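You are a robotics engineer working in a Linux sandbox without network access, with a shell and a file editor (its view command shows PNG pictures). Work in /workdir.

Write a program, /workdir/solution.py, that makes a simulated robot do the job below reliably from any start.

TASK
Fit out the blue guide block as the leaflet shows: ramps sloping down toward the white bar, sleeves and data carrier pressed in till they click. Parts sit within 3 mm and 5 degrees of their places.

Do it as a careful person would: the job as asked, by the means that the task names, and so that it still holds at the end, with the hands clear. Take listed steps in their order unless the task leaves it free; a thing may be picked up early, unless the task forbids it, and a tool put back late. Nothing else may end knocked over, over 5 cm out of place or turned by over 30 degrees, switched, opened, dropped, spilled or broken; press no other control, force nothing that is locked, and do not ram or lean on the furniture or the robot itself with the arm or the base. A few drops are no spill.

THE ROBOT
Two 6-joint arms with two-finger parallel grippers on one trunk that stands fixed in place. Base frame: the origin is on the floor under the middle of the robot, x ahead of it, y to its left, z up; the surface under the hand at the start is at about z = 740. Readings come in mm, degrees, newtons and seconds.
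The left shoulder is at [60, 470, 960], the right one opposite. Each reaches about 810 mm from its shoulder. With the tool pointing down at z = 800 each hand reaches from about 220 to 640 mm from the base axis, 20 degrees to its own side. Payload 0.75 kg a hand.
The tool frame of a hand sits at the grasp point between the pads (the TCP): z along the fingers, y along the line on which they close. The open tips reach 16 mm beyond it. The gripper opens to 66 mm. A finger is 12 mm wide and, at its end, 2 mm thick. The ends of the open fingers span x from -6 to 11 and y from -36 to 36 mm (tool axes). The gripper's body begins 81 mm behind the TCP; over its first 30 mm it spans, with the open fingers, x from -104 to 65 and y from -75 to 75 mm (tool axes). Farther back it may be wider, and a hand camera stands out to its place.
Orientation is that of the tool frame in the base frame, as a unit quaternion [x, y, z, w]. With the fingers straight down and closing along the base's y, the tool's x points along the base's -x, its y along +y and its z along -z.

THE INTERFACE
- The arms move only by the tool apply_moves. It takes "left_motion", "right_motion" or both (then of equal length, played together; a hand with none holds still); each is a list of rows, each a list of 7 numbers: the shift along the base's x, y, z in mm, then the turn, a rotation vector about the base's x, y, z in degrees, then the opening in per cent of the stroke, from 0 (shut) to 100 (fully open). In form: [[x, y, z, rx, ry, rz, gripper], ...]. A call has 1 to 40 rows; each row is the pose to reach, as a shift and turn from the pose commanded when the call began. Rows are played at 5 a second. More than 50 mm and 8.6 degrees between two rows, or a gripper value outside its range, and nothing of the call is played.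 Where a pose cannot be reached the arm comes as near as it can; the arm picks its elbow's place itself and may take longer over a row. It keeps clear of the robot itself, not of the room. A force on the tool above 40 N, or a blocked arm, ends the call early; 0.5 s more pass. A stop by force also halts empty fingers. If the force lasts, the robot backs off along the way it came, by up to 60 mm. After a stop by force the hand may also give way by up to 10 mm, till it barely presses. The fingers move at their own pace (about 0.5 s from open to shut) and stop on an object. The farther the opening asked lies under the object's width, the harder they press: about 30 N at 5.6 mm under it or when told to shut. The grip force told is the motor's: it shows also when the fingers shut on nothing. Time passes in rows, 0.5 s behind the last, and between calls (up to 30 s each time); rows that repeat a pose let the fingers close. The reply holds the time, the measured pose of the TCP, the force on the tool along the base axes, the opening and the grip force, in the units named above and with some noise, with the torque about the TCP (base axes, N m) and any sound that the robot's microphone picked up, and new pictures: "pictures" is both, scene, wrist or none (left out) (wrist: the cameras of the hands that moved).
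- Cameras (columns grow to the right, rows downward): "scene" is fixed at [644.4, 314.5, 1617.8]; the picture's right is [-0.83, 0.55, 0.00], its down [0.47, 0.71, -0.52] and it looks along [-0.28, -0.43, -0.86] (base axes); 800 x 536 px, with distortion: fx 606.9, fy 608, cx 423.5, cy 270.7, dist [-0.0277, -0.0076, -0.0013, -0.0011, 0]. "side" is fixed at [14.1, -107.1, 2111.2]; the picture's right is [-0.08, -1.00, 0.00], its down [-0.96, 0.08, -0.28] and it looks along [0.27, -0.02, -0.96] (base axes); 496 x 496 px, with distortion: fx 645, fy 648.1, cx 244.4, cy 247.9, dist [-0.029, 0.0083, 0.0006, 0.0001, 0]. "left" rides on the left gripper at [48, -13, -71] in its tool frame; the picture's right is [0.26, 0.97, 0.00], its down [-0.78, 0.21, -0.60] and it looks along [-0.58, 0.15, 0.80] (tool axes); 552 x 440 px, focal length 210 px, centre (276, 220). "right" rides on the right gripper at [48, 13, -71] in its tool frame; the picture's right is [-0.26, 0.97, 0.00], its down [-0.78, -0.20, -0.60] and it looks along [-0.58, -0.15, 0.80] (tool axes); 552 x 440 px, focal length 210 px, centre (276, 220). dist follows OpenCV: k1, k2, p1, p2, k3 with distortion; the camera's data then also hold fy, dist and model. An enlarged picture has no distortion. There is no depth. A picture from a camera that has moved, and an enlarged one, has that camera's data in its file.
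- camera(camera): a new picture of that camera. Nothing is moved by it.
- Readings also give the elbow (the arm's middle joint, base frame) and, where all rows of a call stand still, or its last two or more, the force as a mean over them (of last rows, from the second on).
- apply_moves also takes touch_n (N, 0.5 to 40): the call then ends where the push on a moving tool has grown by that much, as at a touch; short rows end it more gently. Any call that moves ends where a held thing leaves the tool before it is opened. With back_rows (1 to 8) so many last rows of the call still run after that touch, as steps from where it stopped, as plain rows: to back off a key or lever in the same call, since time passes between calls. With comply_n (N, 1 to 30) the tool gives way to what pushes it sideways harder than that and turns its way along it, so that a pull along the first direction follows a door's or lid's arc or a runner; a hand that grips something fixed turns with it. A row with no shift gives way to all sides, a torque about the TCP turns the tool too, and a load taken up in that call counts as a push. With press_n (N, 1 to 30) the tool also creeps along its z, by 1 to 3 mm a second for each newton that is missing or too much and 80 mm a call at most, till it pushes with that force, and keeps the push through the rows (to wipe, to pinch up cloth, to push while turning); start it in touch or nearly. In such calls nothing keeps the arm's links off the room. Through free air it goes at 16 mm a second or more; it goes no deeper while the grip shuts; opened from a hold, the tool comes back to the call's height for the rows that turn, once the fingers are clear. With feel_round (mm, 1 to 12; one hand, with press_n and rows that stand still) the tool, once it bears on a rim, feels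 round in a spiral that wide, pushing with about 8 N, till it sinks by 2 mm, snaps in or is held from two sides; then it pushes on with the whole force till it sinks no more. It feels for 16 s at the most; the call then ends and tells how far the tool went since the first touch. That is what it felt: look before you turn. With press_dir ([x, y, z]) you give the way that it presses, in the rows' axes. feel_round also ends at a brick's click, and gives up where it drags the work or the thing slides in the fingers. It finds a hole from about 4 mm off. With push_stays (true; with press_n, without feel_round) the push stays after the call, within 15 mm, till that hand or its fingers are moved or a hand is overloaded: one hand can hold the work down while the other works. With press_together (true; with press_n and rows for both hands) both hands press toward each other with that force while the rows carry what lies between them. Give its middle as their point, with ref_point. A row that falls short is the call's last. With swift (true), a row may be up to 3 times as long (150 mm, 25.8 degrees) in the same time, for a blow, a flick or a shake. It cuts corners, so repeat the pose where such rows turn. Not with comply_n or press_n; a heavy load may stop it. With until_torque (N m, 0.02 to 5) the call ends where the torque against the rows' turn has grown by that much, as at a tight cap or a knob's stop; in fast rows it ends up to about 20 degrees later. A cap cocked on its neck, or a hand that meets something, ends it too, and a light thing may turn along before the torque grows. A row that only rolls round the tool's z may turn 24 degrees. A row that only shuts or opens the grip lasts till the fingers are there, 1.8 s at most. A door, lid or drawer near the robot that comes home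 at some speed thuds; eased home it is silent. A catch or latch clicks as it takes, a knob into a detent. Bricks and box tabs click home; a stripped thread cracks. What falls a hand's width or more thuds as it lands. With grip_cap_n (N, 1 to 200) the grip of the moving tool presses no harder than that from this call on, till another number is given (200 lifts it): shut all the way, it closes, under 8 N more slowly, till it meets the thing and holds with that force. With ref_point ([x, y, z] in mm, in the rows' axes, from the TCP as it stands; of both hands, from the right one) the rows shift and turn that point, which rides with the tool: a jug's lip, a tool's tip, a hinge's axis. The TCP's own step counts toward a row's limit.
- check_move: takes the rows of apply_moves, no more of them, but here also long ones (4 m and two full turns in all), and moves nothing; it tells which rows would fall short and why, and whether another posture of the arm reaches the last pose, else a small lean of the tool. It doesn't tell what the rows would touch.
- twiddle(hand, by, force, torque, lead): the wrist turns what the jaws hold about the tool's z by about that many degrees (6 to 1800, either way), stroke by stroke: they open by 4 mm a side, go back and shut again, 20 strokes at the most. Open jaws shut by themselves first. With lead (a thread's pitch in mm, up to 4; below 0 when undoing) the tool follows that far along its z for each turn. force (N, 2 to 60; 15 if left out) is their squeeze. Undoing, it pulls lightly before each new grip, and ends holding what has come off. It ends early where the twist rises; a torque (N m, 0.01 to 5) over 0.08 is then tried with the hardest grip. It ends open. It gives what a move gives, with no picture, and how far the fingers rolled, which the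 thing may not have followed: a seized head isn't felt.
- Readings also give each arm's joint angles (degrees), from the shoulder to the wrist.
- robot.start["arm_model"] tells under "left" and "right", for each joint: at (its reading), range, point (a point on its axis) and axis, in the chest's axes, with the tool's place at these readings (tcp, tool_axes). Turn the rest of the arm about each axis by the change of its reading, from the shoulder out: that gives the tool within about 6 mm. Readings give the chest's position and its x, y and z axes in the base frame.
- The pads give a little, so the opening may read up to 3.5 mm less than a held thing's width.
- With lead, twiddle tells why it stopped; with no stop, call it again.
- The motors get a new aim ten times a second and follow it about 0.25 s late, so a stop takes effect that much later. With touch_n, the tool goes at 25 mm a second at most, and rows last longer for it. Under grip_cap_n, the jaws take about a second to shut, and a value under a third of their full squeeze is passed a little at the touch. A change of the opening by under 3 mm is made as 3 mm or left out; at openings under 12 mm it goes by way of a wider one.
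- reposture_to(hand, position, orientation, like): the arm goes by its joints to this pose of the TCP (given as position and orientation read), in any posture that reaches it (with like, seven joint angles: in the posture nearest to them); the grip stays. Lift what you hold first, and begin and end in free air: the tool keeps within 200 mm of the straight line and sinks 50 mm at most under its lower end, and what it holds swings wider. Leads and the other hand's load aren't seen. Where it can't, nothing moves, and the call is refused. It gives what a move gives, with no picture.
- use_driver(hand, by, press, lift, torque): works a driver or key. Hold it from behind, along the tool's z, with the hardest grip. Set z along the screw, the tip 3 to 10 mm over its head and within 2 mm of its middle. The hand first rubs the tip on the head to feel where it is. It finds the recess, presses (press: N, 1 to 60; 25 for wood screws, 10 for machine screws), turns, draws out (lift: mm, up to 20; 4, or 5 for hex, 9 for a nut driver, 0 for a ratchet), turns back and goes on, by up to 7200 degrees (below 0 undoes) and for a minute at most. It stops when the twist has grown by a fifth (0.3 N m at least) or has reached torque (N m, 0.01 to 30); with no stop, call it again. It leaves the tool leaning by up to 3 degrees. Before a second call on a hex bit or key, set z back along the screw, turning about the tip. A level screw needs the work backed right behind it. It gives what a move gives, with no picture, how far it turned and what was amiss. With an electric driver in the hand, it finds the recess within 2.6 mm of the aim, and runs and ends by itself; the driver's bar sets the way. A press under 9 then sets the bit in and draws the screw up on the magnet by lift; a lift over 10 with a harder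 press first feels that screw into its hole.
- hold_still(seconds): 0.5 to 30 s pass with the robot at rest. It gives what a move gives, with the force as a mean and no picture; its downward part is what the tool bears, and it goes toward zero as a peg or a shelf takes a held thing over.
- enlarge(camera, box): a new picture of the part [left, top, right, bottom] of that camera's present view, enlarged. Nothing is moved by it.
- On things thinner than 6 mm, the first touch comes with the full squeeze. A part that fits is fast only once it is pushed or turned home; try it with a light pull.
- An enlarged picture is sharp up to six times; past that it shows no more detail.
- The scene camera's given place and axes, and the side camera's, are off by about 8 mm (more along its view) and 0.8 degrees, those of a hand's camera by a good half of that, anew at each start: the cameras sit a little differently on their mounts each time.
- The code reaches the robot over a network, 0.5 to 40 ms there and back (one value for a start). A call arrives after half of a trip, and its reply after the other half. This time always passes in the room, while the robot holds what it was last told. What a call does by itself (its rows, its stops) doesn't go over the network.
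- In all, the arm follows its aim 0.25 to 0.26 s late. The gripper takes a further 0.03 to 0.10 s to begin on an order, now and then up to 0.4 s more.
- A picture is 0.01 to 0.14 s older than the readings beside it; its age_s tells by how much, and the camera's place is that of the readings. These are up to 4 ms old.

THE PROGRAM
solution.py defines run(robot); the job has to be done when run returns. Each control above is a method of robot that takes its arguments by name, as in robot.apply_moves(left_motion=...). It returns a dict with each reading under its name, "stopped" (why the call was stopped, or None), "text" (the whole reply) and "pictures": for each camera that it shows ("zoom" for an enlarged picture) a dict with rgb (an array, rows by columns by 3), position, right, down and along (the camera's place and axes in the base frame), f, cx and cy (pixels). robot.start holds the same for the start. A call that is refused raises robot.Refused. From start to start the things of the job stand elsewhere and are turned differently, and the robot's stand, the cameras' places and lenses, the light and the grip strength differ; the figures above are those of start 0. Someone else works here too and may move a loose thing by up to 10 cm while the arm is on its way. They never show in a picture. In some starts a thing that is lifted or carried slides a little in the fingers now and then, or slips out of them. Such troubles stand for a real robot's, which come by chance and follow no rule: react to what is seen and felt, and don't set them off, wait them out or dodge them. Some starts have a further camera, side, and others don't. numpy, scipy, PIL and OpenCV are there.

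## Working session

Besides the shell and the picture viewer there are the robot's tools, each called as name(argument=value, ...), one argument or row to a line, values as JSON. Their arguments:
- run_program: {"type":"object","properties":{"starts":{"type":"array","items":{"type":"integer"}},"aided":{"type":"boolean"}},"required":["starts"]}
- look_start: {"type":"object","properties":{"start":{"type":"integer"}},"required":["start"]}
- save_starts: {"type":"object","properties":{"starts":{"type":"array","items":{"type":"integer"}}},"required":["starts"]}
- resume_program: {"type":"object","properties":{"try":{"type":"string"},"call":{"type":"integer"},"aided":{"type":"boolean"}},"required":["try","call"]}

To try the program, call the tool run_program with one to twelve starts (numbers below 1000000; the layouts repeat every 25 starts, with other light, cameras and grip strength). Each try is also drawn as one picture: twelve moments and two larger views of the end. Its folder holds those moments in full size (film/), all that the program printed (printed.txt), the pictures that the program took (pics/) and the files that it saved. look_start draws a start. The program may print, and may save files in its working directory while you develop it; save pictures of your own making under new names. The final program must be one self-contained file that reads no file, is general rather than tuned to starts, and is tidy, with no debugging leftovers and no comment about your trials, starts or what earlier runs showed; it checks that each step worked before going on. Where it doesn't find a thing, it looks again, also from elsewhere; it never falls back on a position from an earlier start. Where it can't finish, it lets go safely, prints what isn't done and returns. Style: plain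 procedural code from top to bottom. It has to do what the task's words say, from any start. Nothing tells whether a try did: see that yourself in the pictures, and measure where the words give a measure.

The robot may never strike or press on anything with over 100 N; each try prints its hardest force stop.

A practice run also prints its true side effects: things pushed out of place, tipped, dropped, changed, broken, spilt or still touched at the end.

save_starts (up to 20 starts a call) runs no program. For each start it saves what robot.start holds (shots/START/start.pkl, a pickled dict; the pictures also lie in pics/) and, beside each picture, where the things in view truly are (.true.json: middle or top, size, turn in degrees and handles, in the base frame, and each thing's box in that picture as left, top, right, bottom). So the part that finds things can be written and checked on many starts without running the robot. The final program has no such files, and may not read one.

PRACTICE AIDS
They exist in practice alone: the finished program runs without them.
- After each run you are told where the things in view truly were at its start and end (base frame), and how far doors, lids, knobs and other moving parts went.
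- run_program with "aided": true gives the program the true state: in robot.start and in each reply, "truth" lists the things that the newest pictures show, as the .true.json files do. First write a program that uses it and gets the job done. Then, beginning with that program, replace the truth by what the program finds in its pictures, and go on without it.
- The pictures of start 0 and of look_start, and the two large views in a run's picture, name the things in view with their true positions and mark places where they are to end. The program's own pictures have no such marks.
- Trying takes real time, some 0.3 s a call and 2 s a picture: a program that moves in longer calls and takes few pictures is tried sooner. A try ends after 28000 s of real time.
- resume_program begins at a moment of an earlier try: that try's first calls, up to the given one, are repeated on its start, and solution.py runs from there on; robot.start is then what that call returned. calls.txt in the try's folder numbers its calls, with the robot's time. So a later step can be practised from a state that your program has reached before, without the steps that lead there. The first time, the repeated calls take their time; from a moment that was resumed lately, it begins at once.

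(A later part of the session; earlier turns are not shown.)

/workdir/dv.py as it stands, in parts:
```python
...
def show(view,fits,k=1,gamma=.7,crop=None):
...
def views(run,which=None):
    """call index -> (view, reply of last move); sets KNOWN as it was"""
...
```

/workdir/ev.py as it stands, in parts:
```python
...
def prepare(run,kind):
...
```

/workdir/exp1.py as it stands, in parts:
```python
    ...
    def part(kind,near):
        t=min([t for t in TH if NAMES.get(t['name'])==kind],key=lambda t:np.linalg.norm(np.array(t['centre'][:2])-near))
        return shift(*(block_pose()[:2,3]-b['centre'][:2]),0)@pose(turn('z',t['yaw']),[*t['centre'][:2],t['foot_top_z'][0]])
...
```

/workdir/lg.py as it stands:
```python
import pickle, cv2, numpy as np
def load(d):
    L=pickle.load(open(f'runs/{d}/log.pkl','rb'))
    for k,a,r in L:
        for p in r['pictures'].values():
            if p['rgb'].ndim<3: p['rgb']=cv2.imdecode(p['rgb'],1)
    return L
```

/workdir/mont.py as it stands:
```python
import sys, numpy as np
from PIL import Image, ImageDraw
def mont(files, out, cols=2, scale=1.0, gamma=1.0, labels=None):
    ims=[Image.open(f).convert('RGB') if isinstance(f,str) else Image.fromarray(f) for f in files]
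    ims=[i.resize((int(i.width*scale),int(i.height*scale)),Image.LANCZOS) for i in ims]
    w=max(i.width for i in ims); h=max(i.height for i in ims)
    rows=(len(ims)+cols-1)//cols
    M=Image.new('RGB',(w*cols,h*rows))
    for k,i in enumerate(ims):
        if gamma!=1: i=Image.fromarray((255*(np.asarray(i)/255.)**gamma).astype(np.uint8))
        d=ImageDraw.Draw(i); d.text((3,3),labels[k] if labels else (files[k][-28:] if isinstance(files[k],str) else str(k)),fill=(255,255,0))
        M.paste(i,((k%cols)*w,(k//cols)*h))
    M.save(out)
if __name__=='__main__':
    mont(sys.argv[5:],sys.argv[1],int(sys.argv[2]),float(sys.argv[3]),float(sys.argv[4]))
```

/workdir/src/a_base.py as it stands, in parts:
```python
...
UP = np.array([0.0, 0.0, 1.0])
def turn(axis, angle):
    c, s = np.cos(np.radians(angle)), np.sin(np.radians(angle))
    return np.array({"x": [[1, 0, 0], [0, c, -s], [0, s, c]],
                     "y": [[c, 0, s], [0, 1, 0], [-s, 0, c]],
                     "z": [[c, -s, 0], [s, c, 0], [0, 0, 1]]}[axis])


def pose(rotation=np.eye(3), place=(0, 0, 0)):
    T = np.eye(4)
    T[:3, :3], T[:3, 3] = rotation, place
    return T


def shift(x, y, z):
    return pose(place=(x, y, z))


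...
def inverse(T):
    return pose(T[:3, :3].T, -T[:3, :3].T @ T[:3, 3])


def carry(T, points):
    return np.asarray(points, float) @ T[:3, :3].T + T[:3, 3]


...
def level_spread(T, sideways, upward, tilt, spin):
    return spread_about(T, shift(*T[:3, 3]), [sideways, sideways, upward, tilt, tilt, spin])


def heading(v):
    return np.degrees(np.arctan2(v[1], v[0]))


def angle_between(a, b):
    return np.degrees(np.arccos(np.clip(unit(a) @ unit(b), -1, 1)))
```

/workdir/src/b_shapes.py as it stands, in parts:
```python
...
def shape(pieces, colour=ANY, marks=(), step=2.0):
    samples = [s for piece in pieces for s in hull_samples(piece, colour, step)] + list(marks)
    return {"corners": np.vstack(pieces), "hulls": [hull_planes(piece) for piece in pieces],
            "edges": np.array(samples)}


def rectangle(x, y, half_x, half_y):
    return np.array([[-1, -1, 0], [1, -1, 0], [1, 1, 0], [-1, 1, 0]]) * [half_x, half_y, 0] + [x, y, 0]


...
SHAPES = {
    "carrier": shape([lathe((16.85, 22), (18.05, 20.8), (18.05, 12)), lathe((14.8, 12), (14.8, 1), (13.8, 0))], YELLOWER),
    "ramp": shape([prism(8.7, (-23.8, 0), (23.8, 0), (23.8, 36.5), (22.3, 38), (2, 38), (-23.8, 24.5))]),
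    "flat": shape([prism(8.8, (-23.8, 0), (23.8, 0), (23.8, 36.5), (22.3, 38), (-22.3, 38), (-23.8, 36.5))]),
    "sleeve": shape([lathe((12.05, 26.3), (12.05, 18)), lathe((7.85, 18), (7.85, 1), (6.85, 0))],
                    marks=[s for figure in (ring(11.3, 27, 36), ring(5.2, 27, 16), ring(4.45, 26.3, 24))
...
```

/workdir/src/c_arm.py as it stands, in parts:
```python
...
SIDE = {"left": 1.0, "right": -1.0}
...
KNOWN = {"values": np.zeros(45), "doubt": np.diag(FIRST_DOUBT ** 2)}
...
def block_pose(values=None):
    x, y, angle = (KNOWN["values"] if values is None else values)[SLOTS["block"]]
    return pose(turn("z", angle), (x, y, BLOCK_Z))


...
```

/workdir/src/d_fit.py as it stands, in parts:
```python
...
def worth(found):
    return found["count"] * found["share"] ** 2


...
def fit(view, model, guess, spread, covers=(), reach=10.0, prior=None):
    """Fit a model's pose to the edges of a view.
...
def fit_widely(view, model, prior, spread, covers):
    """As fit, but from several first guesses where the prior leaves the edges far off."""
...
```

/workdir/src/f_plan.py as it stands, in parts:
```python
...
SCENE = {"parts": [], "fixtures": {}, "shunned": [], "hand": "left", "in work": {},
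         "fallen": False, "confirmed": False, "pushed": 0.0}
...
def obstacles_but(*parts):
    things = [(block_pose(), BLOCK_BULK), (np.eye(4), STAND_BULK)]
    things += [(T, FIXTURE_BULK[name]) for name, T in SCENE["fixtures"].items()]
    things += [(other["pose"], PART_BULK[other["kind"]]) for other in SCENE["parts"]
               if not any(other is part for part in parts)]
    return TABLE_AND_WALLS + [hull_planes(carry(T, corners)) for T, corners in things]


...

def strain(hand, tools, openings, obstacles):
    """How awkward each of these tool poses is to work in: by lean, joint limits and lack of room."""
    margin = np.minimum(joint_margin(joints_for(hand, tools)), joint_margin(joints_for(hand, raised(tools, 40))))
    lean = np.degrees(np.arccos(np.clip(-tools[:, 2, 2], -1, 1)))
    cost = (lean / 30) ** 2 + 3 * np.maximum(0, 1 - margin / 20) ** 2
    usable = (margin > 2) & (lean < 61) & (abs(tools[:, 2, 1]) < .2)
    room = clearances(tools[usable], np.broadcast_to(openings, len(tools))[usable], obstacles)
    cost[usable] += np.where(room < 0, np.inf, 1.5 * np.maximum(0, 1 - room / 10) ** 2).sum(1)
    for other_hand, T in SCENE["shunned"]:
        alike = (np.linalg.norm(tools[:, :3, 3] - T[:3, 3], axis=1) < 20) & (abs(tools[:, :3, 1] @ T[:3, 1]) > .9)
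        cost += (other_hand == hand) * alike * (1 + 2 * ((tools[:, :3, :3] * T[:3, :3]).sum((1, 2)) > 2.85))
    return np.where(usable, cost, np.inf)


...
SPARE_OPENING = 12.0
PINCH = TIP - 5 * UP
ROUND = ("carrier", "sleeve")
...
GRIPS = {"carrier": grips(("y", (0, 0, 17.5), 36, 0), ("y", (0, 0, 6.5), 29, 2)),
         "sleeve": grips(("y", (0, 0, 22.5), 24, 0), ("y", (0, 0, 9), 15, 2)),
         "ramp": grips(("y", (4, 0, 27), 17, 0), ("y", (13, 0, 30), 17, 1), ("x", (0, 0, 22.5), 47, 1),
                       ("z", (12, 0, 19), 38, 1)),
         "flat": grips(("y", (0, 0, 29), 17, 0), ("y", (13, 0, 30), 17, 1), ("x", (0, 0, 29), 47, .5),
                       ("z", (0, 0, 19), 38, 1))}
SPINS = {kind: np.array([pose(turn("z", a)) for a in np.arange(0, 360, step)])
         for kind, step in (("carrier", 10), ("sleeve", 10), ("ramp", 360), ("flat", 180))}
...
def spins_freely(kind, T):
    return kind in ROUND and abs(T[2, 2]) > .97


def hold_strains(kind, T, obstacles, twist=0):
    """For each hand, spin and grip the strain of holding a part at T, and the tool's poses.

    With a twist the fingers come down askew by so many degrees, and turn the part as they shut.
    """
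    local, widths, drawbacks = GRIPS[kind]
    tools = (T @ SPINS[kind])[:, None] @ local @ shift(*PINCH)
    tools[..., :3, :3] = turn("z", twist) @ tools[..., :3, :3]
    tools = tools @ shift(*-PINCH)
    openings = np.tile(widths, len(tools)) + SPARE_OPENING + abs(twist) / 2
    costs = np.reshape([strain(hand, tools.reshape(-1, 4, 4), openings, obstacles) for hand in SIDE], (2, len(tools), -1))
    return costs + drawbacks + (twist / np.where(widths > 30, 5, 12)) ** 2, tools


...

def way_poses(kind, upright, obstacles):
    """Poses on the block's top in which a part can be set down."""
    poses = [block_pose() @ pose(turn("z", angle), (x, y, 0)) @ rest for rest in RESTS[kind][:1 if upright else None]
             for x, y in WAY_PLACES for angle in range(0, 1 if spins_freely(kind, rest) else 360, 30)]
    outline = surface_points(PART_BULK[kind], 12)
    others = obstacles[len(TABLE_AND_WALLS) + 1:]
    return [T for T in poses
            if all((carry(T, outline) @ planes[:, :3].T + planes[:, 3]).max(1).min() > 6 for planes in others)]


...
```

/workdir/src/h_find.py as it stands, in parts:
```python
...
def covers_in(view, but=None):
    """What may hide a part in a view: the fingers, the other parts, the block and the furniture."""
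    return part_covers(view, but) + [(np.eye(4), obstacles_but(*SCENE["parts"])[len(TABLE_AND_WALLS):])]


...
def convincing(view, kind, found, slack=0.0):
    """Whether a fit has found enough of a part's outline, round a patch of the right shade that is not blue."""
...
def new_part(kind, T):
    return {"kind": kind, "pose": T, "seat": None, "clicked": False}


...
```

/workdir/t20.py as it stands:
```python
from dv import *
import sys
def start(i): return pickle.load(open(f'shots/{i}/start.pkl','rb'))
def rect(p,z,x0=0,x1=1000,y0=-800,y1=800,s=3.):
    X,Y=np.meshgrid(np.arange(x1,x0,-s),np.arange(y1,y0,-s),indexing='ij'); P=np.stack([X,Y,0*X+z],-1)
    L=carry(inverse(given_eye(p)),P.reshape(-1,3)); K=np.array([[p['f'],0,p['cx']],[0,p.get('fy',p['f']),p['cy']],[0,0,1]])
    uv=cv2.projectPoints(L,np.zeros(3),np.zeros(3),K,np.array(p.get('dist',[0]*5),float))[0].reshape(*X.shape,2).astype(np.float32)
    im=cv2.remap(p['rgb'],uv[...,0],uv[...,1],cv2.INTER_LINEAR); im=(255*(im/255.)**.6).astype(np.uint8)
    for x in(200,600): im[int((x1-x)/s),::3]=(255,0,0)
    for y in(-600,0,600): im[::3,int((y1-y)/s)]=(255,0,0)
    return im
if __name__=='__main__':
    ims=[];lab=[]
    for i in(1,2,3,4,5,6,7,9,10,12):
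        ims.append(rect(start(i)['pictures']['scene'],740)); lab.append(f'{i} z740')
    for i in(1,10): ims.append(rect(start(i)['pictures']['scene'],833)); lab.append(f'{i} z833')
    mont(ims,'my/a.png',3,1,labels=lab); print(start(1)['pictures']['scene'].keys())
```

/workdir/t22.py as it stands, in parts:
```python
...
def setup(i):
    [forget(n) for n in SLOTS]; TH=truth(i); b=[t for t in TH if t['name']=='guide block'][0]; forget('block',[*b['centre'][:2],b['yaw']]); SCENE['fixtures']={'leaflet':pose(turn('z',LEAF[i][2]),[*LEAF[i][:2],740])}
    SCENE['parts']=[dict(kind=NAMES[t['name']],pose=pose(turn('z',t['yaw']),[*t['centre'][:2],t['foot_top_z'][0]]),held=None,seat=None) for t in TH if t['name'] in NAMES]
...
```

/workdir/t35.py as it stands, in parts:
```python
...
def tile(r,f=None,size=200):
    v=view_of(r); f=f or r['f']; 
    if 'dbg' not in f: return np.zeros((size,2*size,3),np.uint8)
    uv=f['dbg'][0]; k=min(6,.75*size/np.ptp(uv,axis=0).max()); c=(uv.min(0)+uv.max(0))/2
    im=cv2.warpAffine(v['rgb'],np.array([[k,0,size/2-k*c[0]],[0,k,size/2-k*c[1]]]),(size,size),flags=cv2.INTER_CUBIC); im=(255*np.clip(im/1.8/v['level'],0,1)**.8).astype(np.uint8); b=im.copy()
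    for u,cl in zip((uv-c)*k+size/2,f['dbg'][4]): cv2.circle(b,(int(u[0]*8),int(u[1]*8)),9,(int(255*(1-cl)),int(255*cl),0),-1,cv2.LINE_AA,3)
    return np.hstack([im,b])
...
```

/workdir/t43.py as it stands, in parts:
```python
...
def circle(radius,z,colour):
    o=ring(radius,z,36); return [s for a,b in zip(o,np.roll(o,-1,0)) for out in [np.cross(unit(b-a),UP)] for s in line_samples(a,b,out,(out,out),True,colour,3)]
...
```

View /workdir/my/a.png

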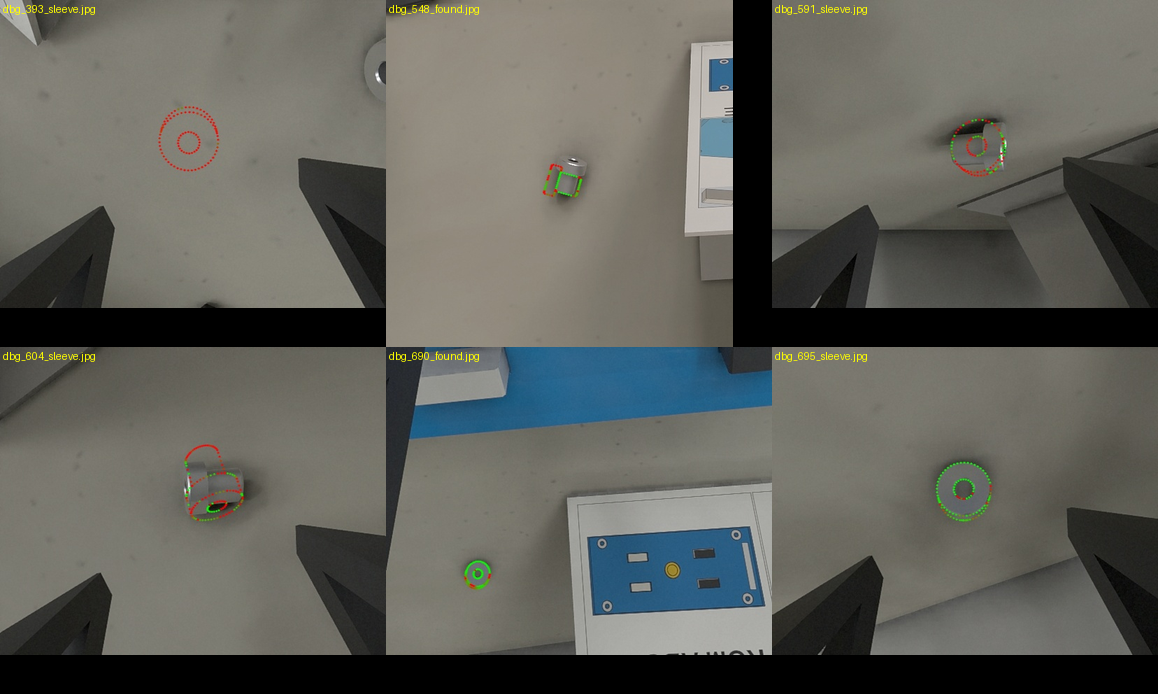

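```bash
cd /workdir; export OMP_NUM_THREADS=1; python - <<'E'
from dv import *
L,V=views('016_start12',range(388,425))
print([(i,L[i][0],V[i]['camera']) for i in V])
ims=[cv2.resize(show(V[i],[]),(460,367)) for i in list(V)[:8]]
cv2.imwrite('my/a.png',np.vstack([np.hstack(ims[:4]),np.hstack(ims[4:8])])[...,::-1])
E
```

```text
[(391, 'camera', 'right'), (393, 'enlarge', 'right'), (398, 'camera', 'right'), (399, 'enlarge', 'right'), (400, 'enlarge', 'right'), (401, 'enlarge', 'right'), (402, 'enlarge', 'right'), (403, 'enlarge', 'right'), (404, 'enlarge', 'right'), (407, 'camera', 'scene'), (408, 'enlarge', 'scene'), (409, 'enlarge', 'scene'), (410, 'enlarge', 'scene'), (411, 'enlarge', 'scene'), (412, 'enlarge', 'scene'), (413, 'enlarge', 'scene'), (414, 'enlarge', 'scene'), (415, 'camera', 'side'), (416, 'enlarge', 'side'), (417, 'enlarge', 'side'), (418, 'enlarge', 'side'), (419, 'enlarge', 'side'), (420, 'enlarge', 'side'), (423, 'camera', 'left'), (424, 'enlarge', 'left')]
```

View /workdir/my/a.png

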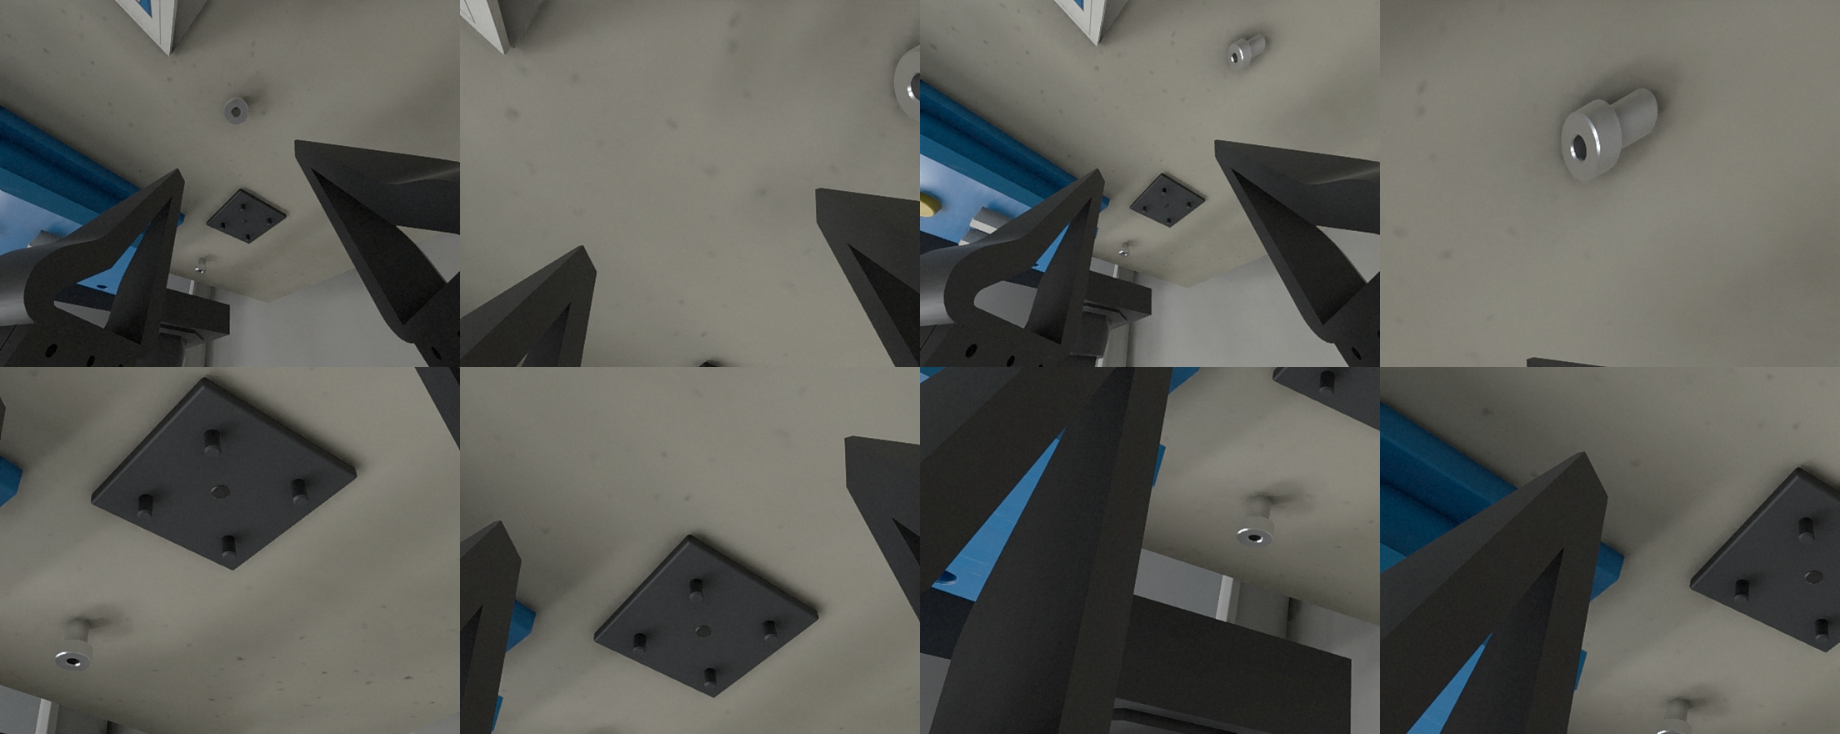

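```bash
cd /workdir; export OMP_NUM_THREADS=1; cat > t51.py <<'E'
from t22 import *
im=np.full((700,1300,3),255,np.uint8); im2=np.full((700,1300,3),255,np.uint8)
P=lambda p:(int(650-p[1]),int(850-p[0]))
col={'carrier':(0,180,220),'ramp':(0,0,0),'flat':(150,150,150),'sleeve':(0,0,255)}; dist=[]
for i in range(13):
    setup(i); B=block_pose(); cv2.polylines(im,[np.array([P(p) for p in carry(B,rectangle(0,0,195,85))])],True,(255,200,150),1)
    cv2.polylines(im,[np.array([P(p) for p in carry(SCENE['fixtures']['leaflet'],rectangle(0,0,97,210))])],True,(180,220,180),1)
    for p in SCENE['parts']:
        cv2.circle(im,P(p['pose'][:3,3]),6,col[p['kind']],-1); cv2.putText(im,str(i),P(p['pose'][:3,3]+[4,-7,0]),0,.35,(0,0,0))
        l=abs(carry(inverse(B),p['pose'][:3,3])[:2])-[195,85]; dist.append((round(float(np.linalg.norm(np.maximum(l,0)))),p['kind'][0],i))
for s in (1,-1): cv2.circle(im,P([60,470*s]),600,(200,0,200),1)
print(sorted(dist)[:24]); cv2.imwrite('my/a.png',im)
E
python t51.py
```

```text
[(34, 's', 3), (40, 's', 11), (41, 's', 6), (43, 'r', 11), (43, 's', 11), (47, 'f', 0), (47, 'f', 12), (47, 's', 0), (48, 'f', 6), (48, 's', 2), (50, 'r', 2), (50, 's', 4), (50, 's', 8), (52, 'f', 11), (53, 'f', 0), (53, 'f', 1), (53, 'r', 4), (53, 's', 8), (54, 's', 4), (55, 'f', 11), (57, 'f', 5), (58, 's', 12), (60, 'r', 0), (60, 's', 1)]
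```

View /workdir/my/a.png

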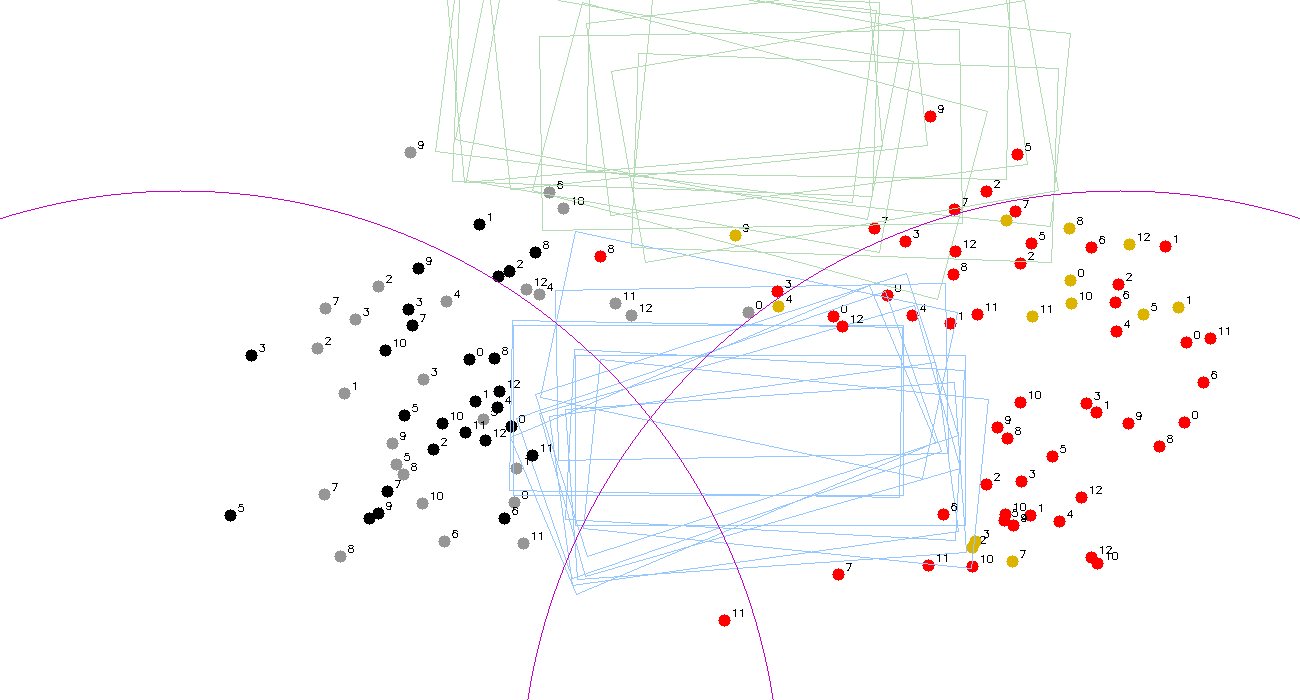

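```bash
cd /workdir; export OMP_NUM_THREADS=1; python - <<'E'
p='src/f_plan.py'
s=open(p).read()
s=s.replace('''    usable = (margin > 2) & (lean < 61) & (abs(tools[:, 2, 1]) < .2)
''','''    usable = (margin > 2) & (lean < 61) & (abs(tools[:, 2, 1]) < np.sin(np.radians(abs(cant) + 11)))
''').replace("def strain(hand, tools, openings, obstacles):","def strain(hand, tools, openings, obstacles, cant=0):")
a=s.index("def hold_strains"); b=s.index("def way_poses")
s=s[:a]+'''def hold_strains(kind, T, obstacles, twist=0, cant=0):
    """For each hand, spin and grip the strain of holding a part at T, and the tool's poses.

    The fingers may come down askew, twisted about the upright or canted so that one is lower
    than the other; they then turn the part as they shut.
    """
    local, widths, drawbacks = GRIPS[kind]
    tools = (T @ SPINS[kind])[:, None] @ local @ shift(*PINCH)
    level = abs(tools[..., 2, 1]) < .2
    canted = Rotation.from_rotvec(cant * np.cross(UP, tools[..., :3, 1]).reshape(-1, 3), degrees=True).as_matrix()
    tools[..., :3, :3] = turn("z", twist) @ canted.reshape(level.shape + (3, 3)) @ tools[..., :3, :3]
    tools = tools @ shift(*-PINCH)
    openings = np.tile(widths, (len(tools), 1)) + SPARE_OPENING + (abs(twist) + abs(cant)) / 2
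    costs = np.full((2,) + level.shape, np.inf)
    costs[:, level] = [strain(hand, tools[level], openings[level], obstacles, cant) for hand in SIDE]
    return costs + drawbacks + (twist / np.where(widths > 30, 5, 12)) ** 2 + (cant / np.where(widths > 20, 3, 8)) ** 2, tools


def pick_strains(part):
    """As hold_strains, for taking up a part where it lies: by skew, hand, spin and grip."""
    twists = (0,) if spins_freely(part["kind"], part["pose"]) else (0, -7, 7, -15, 15, -25, 25, -35, 35)
    skews, obstacles = list(itertools.product(twists, CANTS)), obstacles_but(part)
    costs, tools = zip(*(hold_strains(part["kind"], part["pose"], obstacles, *skew) for skew in skews))
    return np.array(costs), np.array(tools), skews

CANTS = (0, -8, 8, -16, 16, -24, 24)
'''+s[b:]
open(p,'w').write(s)
E
cat > t52.py <<'E'
from t22 import *
import dv
def best(p):
    c,t,sk=pick_strains(p); i=np.unravel_index(c.argmin(),c.shape); T=t[i[0],i[2],i[3]]
    return f"{c.min():.1f}"+(f" {list(SIDE)[i[1]][0]} sk{sk[i[0]]} w{GRIPS[p['kind']][1][i[3]]:.0f} t{angle_between(T[:3,2],-UP):.0f}" if np.isfinite(c.min()) else '')
for i,X in ((3,(559,-127)),(9,(615,-85)),(10,(642,87)),(11,(547,35)),(12,(535,19))):
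    setup(i); p=min(SCENE['parts'],key=lambda p:np.linalg.norm(p['pose'][:2,3]-X)); B=block_pose(); t0=time.time()
    print(i,p['kind'],best(p),round(time.time()-t0,2)); dv.CANTS=(0,)
    for name,d in (('-x',(-1,0)),('-y',(0,-1)),('+y',(0,1))):
        o=[]
        for k in (15,30,40):
            KNOWN['values'][:2]=B[:2,3]+k*np.array(d); o.append(best(p))
        print('    ',name,o)
    dv.CANTS=(0,-8,8,-16,16,-24,24)
E
python t52.py
```

```text
3 sleeve 7.4 r sk(0, 8) w15 t8 0.15
     -x ['1.1 r sk(0, 0) w24 t8', '0.8 r sk(0, 0) w24 t15', '0.6 r sk(0, 0) w24 t15']
     -y ['inf', 'inf', 'inf']
     +y ['inf', 'inf', 'inf']
9 carrier 33.8 r sk(0, -16) w36 t27 0.08
     -x ['2.4 r sk(0, 0) w36 t30', '2.1 r sk(0, 0) w36 t30', '2.1 r sk(0, 0) w36 t30']
     -y ['3.4 r sk(0, 0) w36 t30', '2.6 r sk(0, 0) w36 t30', '2.6 r sk(0, 0) w36 t30']
     +y ['inf', 'inf', 'inf']
10 flat 5.3 l sk(-7, -8) w17 t38 0.19
     -x ['5.7 l sk(-15, 0) w17 t45', '5.7 l sk(-15, 0) w17 t45', '5.7 l sk(-15, 0) w17 t45']
     -y ['5.7 l sk(-15, 0) w17 t45', '5.7 l sk(-15, 0) w17 t45', '5.7 l sk(-15, 0) w17 t45']
     +y ['5.8 l sk(-15, 0) w17 t45', '5.8 l sk(-15, 0) w17 t45', '5.8 l sk(-15, 0) w17 t45']
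11 flat 9.2 l sk(0, -16) w17 t16 0.21
     -x ['inf', '2.0 l sk(0, 0) w47 t23', '1.9 l sk(0, 0) w47 t23']
     -y ['inf', 'inf', '30.1 l sk(-25, 0) w47 t53']
     +y ['inf', 'inf', 'inf']
12 flat 7.4 l sk(-7, -16) w17 t18 0.22
     -x ['30.3 l sk(-25, 0) w47 t38', '2.8 l sk(0, 0) w47 t23', '2.3 l sk(0, 0) w47 t30']
     -y ['33.3 l sk(-25, 0) w47 t53', '9.4 l sk(-7, 0) w47 t60', '3.9 l sk(0, 0) w47 t45']
     +y ['inf', 'inf', 'inf']
```

```bash
cd /workdir; export OMP_NUM_THREADS=1; cat > t53.py <<'E'
from t22 import *
import dv
rng=np.random.default_rng(0); R=[]
while len(R)<160:
    i=rng.integers(13); setup(i); B=block_pose(); kind=rng.choice(['flat','ramp','sleeve','carrier'],p=[.35,.15,.35,.15]); X=np.array([rng.uniform(500,660),rng.uniform(-230,130),740])
    l=abs(carry(inverse(B),X)[:2])-[195,85]; m=abs(carry(inverse(SCENE['fixtures']['leaflet']),X)[:2])-[97,210]; r=30 if kind in ROUND else 43
    if np.linalg.norm(np.maximum(l,0))<r+4 or np.linalg.norm(np.maximum(m,0))<r or min(np.linalg.norm(p['pose'][:3,3]-X) for p in SCENE['parts'])<60: continue
    p=new_part(kind,pose(turn('z',rng.uniform(0,360)),X)); SCENE['parts'].append(p); row=[]
    for d in ((0,0),(-15,0),(-38,0),(0,-38),(0,38)):
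        KNOWN['values'][:2]=B[:2,3]+d; c,_,sk=pick_strains(p); c=c.min((1,2,3)); row+=[c[[s[1]==0 for s in sk]].min(),c.min()]
    R.append((i,kind,X[:2].round(),round(heading(p['pose'][:,0])),np.array(row)))
A=np.array([r[4] for r in R])
for lim in (8,15,40): print(lim,'plain',(A[:,0]<lim).mean(),'cant',(A[:,1]<lim).mean(),'slide',(A[:,[0,2,4]].min(1)<lim).mean(),'cant+15',(A[:,:4].min(1)<lim).mean(),'cant+slide',(A[:,:6].min(1)<lim).mean(),'all',(A.min(1)<lim).mean())
for r in R:
    if r[4][:6].min()>15: print(*r[:4],r[4][1::2].round())
E
python t53.py
```

```text
8 plain 0.79375 cant 0.8 slide 0.9625 cant+15 0.88125 cant+slide 0.96875 all 0.96875
15 plain 0.8125 cant 0.85 slide 0.96875 cant+15 0.9 cant+slide 0.98125 all 0.98125
40 plain 0.8125 cant 0.875 slide 0.975 cant+15 0.9125 cant+slide 0.9875 all 0.9875
6 sleeve [635. -22.] -174 [inf inf inf inf inf]
8 sleeve [640.   7.] -141 [inf inf inf inf inf]
3 sleeve [587.   7.] 131 [inf inf 33. inf inf]
```

```bash
cd /workdir; export OMP_NUM_THREADS=1; cat > t54.py <<'E'
from ev import *
for kind in SHAPES:
    D=[c for r in (0,12,6,3,9,11) for c in prepare(f'016_start{r}',kind)]; R={}
    for run,typ,i,v,g,sp,cov in D:
        a,b=[fit_widely(v,SHAPES[kind],g,s,cov) for s in sp]; f=b if worth(b)>1.2*worth(a) else a; convincing(v,kind,f)
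        R.setdefault(typ,[]).append([f['share'],f['count'],*f['shade']])
    for typ,r in R.items():
        r=np.array(r); print(kind,typ,len(r),'share',np.sort(r[:,0])[:5],'count',np.sort(r[:,1])[:4].round(),'shade',r[:,2].min().round(2),r[:,2].max().round(2),'blue',r[:,3].max().round(2))
E
python t54.py
```

```text
carrier pick 7 share [0.77 0.88 0.88 0.89 0.91] count [43. 45. 50. 51.] shade 1.19 1.4 blue -0.61
carrier hand 7 share [0.8  0.81 0.83 0.88 0.91] count [43. 46. 46. 46.] shade 0.67 1.22 blue -0.46
carrier seat 6 share [0.9  0.9  0.92 0.93 0.94] count [32. 45. 52. 52.] shade 1.08 1.28 blue -0.55
carrier home 6 share [0.95 0.96 0.96 0.96 0.96] count [36. 36. 37. 37.] shade 1.09 1.29 blue -0.55
ramp pick 14 share [0.77 0.77 0.79 0.79 0.84] count [49. 58. 60. 64.] shade 0.27 0.45 blue 0.07
ramp hand 14 share [0.81 0.83 0.84 0.84 0.85] count [55. 56. 58. 64.] shade 0.17 0.3 blue 0.06
ramp seat 13 share [0.86 0.87 0.87 0.89 0.91] count [33. 37. 37. 38.] shade 0.26 0.32 blue 0.1
flat pick 22 share [0.78 0.87 0.91 0.92 0.92] count [47. 49. 52. 54.] shade 1.1 1.55 blue 0.02
flat hand 24 share [0.84 0.88 0.9  0.93 0.94] count [62. 67. 68. 69.] shade 0.77 1.63 blue 0.01
flat seat 11 share [0.94 0.96 0.97 0.97 0.97] count [39. 40. 53. 55.] shade 1.11 1.33 blue 0.0
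sleeve pick 24 share [0.66 0.71 0.71 0.72 0.73] count [ 68. 103. 107. 108.] shade 0.52 1.48 blue 0.05
sleeve hand 37 share [0.39 0.42 0.76 0.77 0.77] count [ 57.  62.  89. 109.] shade 0.39 1.7 blue 0.09
sleeve seat 37 share [0.39 0.61 0.63 0.63 0.64] count [51. 81. 85. 86.] shade 0.55 1.38 blue 0.03
sleeve home 17 share [0.74 0.74 0.74 0.76 0.77] count [100. 100. 102. 104.] shade 0.54 0.95 blue 0.05
```

```bash
cd /workdir; export OMP_NUM_THREADS=1; python - <<'E'
from dv import *
L,V=views('016_start9',[198,205,214,163])
ims=[]
for i in (163,198,205,214):
    v=V[i]; im=show(v,[],2,.9); h,w=im.shape[:2]; ims.append(im[h//2-330:h//2+330,w//2-330:w//2+330])
cv2.imwrite('my/a.png',np.vstack([np.hstack(ims[:2]),np.hstack(ims[2:])])[...,::-1])
E
```

```text
(no output)
```

View /workdir/my/a.png

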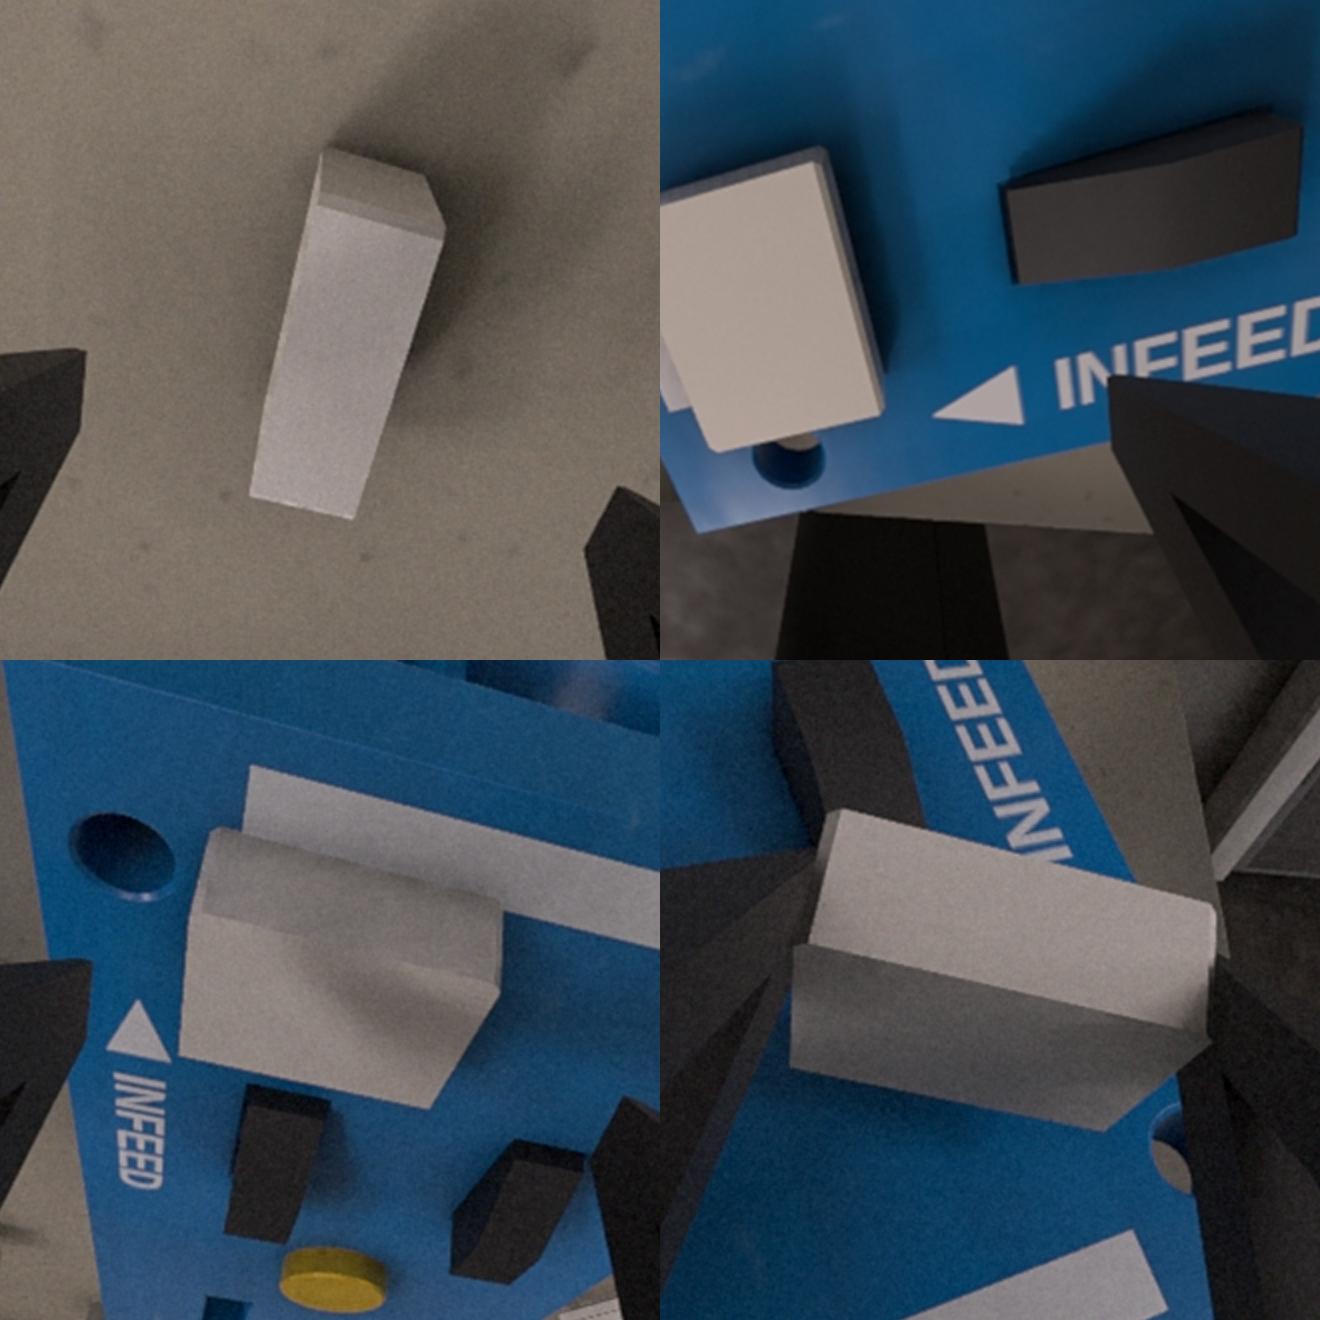

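```bash
cd /workdir; export OMP_NUM_THREADS=1; cat > t55.py <<'E'
from ev import *
kind='flat'; D=[c for r in (0,12,6,3,9,11) for c in prepare(f'016_start{r}',kind)]; R={}; F=pose(turn('x',180),(0,0,38))
L,V=views('016_start9',[205,198])
for i in (205,198):
    v=V[i]; KNOWN.update(v['known']); SCENE.update(V[205]['scene']); p=[p for p in SCENE['parts'] if p['kind']=='flat' and p['pose'][2,2]<.5][0]; D.append(('x','side',i,v,p['pose'],[level_spread(p['pose'],3,1.5,.5,3)],covers_in(v,p)))
for run,typ,i,v,g,sp,cov in D:
    a=fit_widely(v,SHAPES[kind],g,sp[0],cov); T=a['pose']; s=level_spread(T,.3,.3,.3,.3)
    a,b=[fit(v,SHAPES[kind],G,level_spread(G,.3,.3,.3,.3),cov,2) for G in (T,T@F)]
    R.setdefault(typ,[]).append([worth(a)/worth(b),a['share']/b['share']])
for typ,r in R.items(): r=np.array(r); print(typ,np.sort(r[:,0]),'\n    ',np.sort(r[:,1]))
E
python t55.py
```

```text
pick [0.93 1.   1.   1.   1.   1.01 1.12 1.14 1.14 1.15 1.17 1.19 1.19 1.19 1.25 1.31 1.34 1.36 1.4  1.48 1.54 1.55] 
     [1.   1.   1.   1.02 1.06 1.07 1.07 1.1  1.1  1.1  1.11 1.11 1.12 1.14 1.14 1.14 1.14 1.16 1.16 1.17 1.17 1.18]
hand [0.82 1.05 1.14 1.15 1.15 1.16 1.19 1.24 1.25 1.26 1.28 1.28 1.29 1.29 1.3  1.3  1.32 1.35 1.37 1.38 1.39 1.4  1.4  1.45] 
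     [0.96 1.02 1.04 1.05 1.05 1.07 1.07 1.09 1.11 1.12 1.12 1.12 1.12 1.13 1.13 1.13 1.13 1.14 1.14 1.14 1.15 1.15 1.15 1.16]
seat [0.9  1.11 1.25 1.41 1.43 1.5  1.51 1.55 1.59 1.62 1.65] 
     [1.   1.09 1.13 1.17 1.17 1.21 1.21 1.22 1.26 1.26 1.26]
side [1.21 1.41] 
     [1.08 1.13]
```

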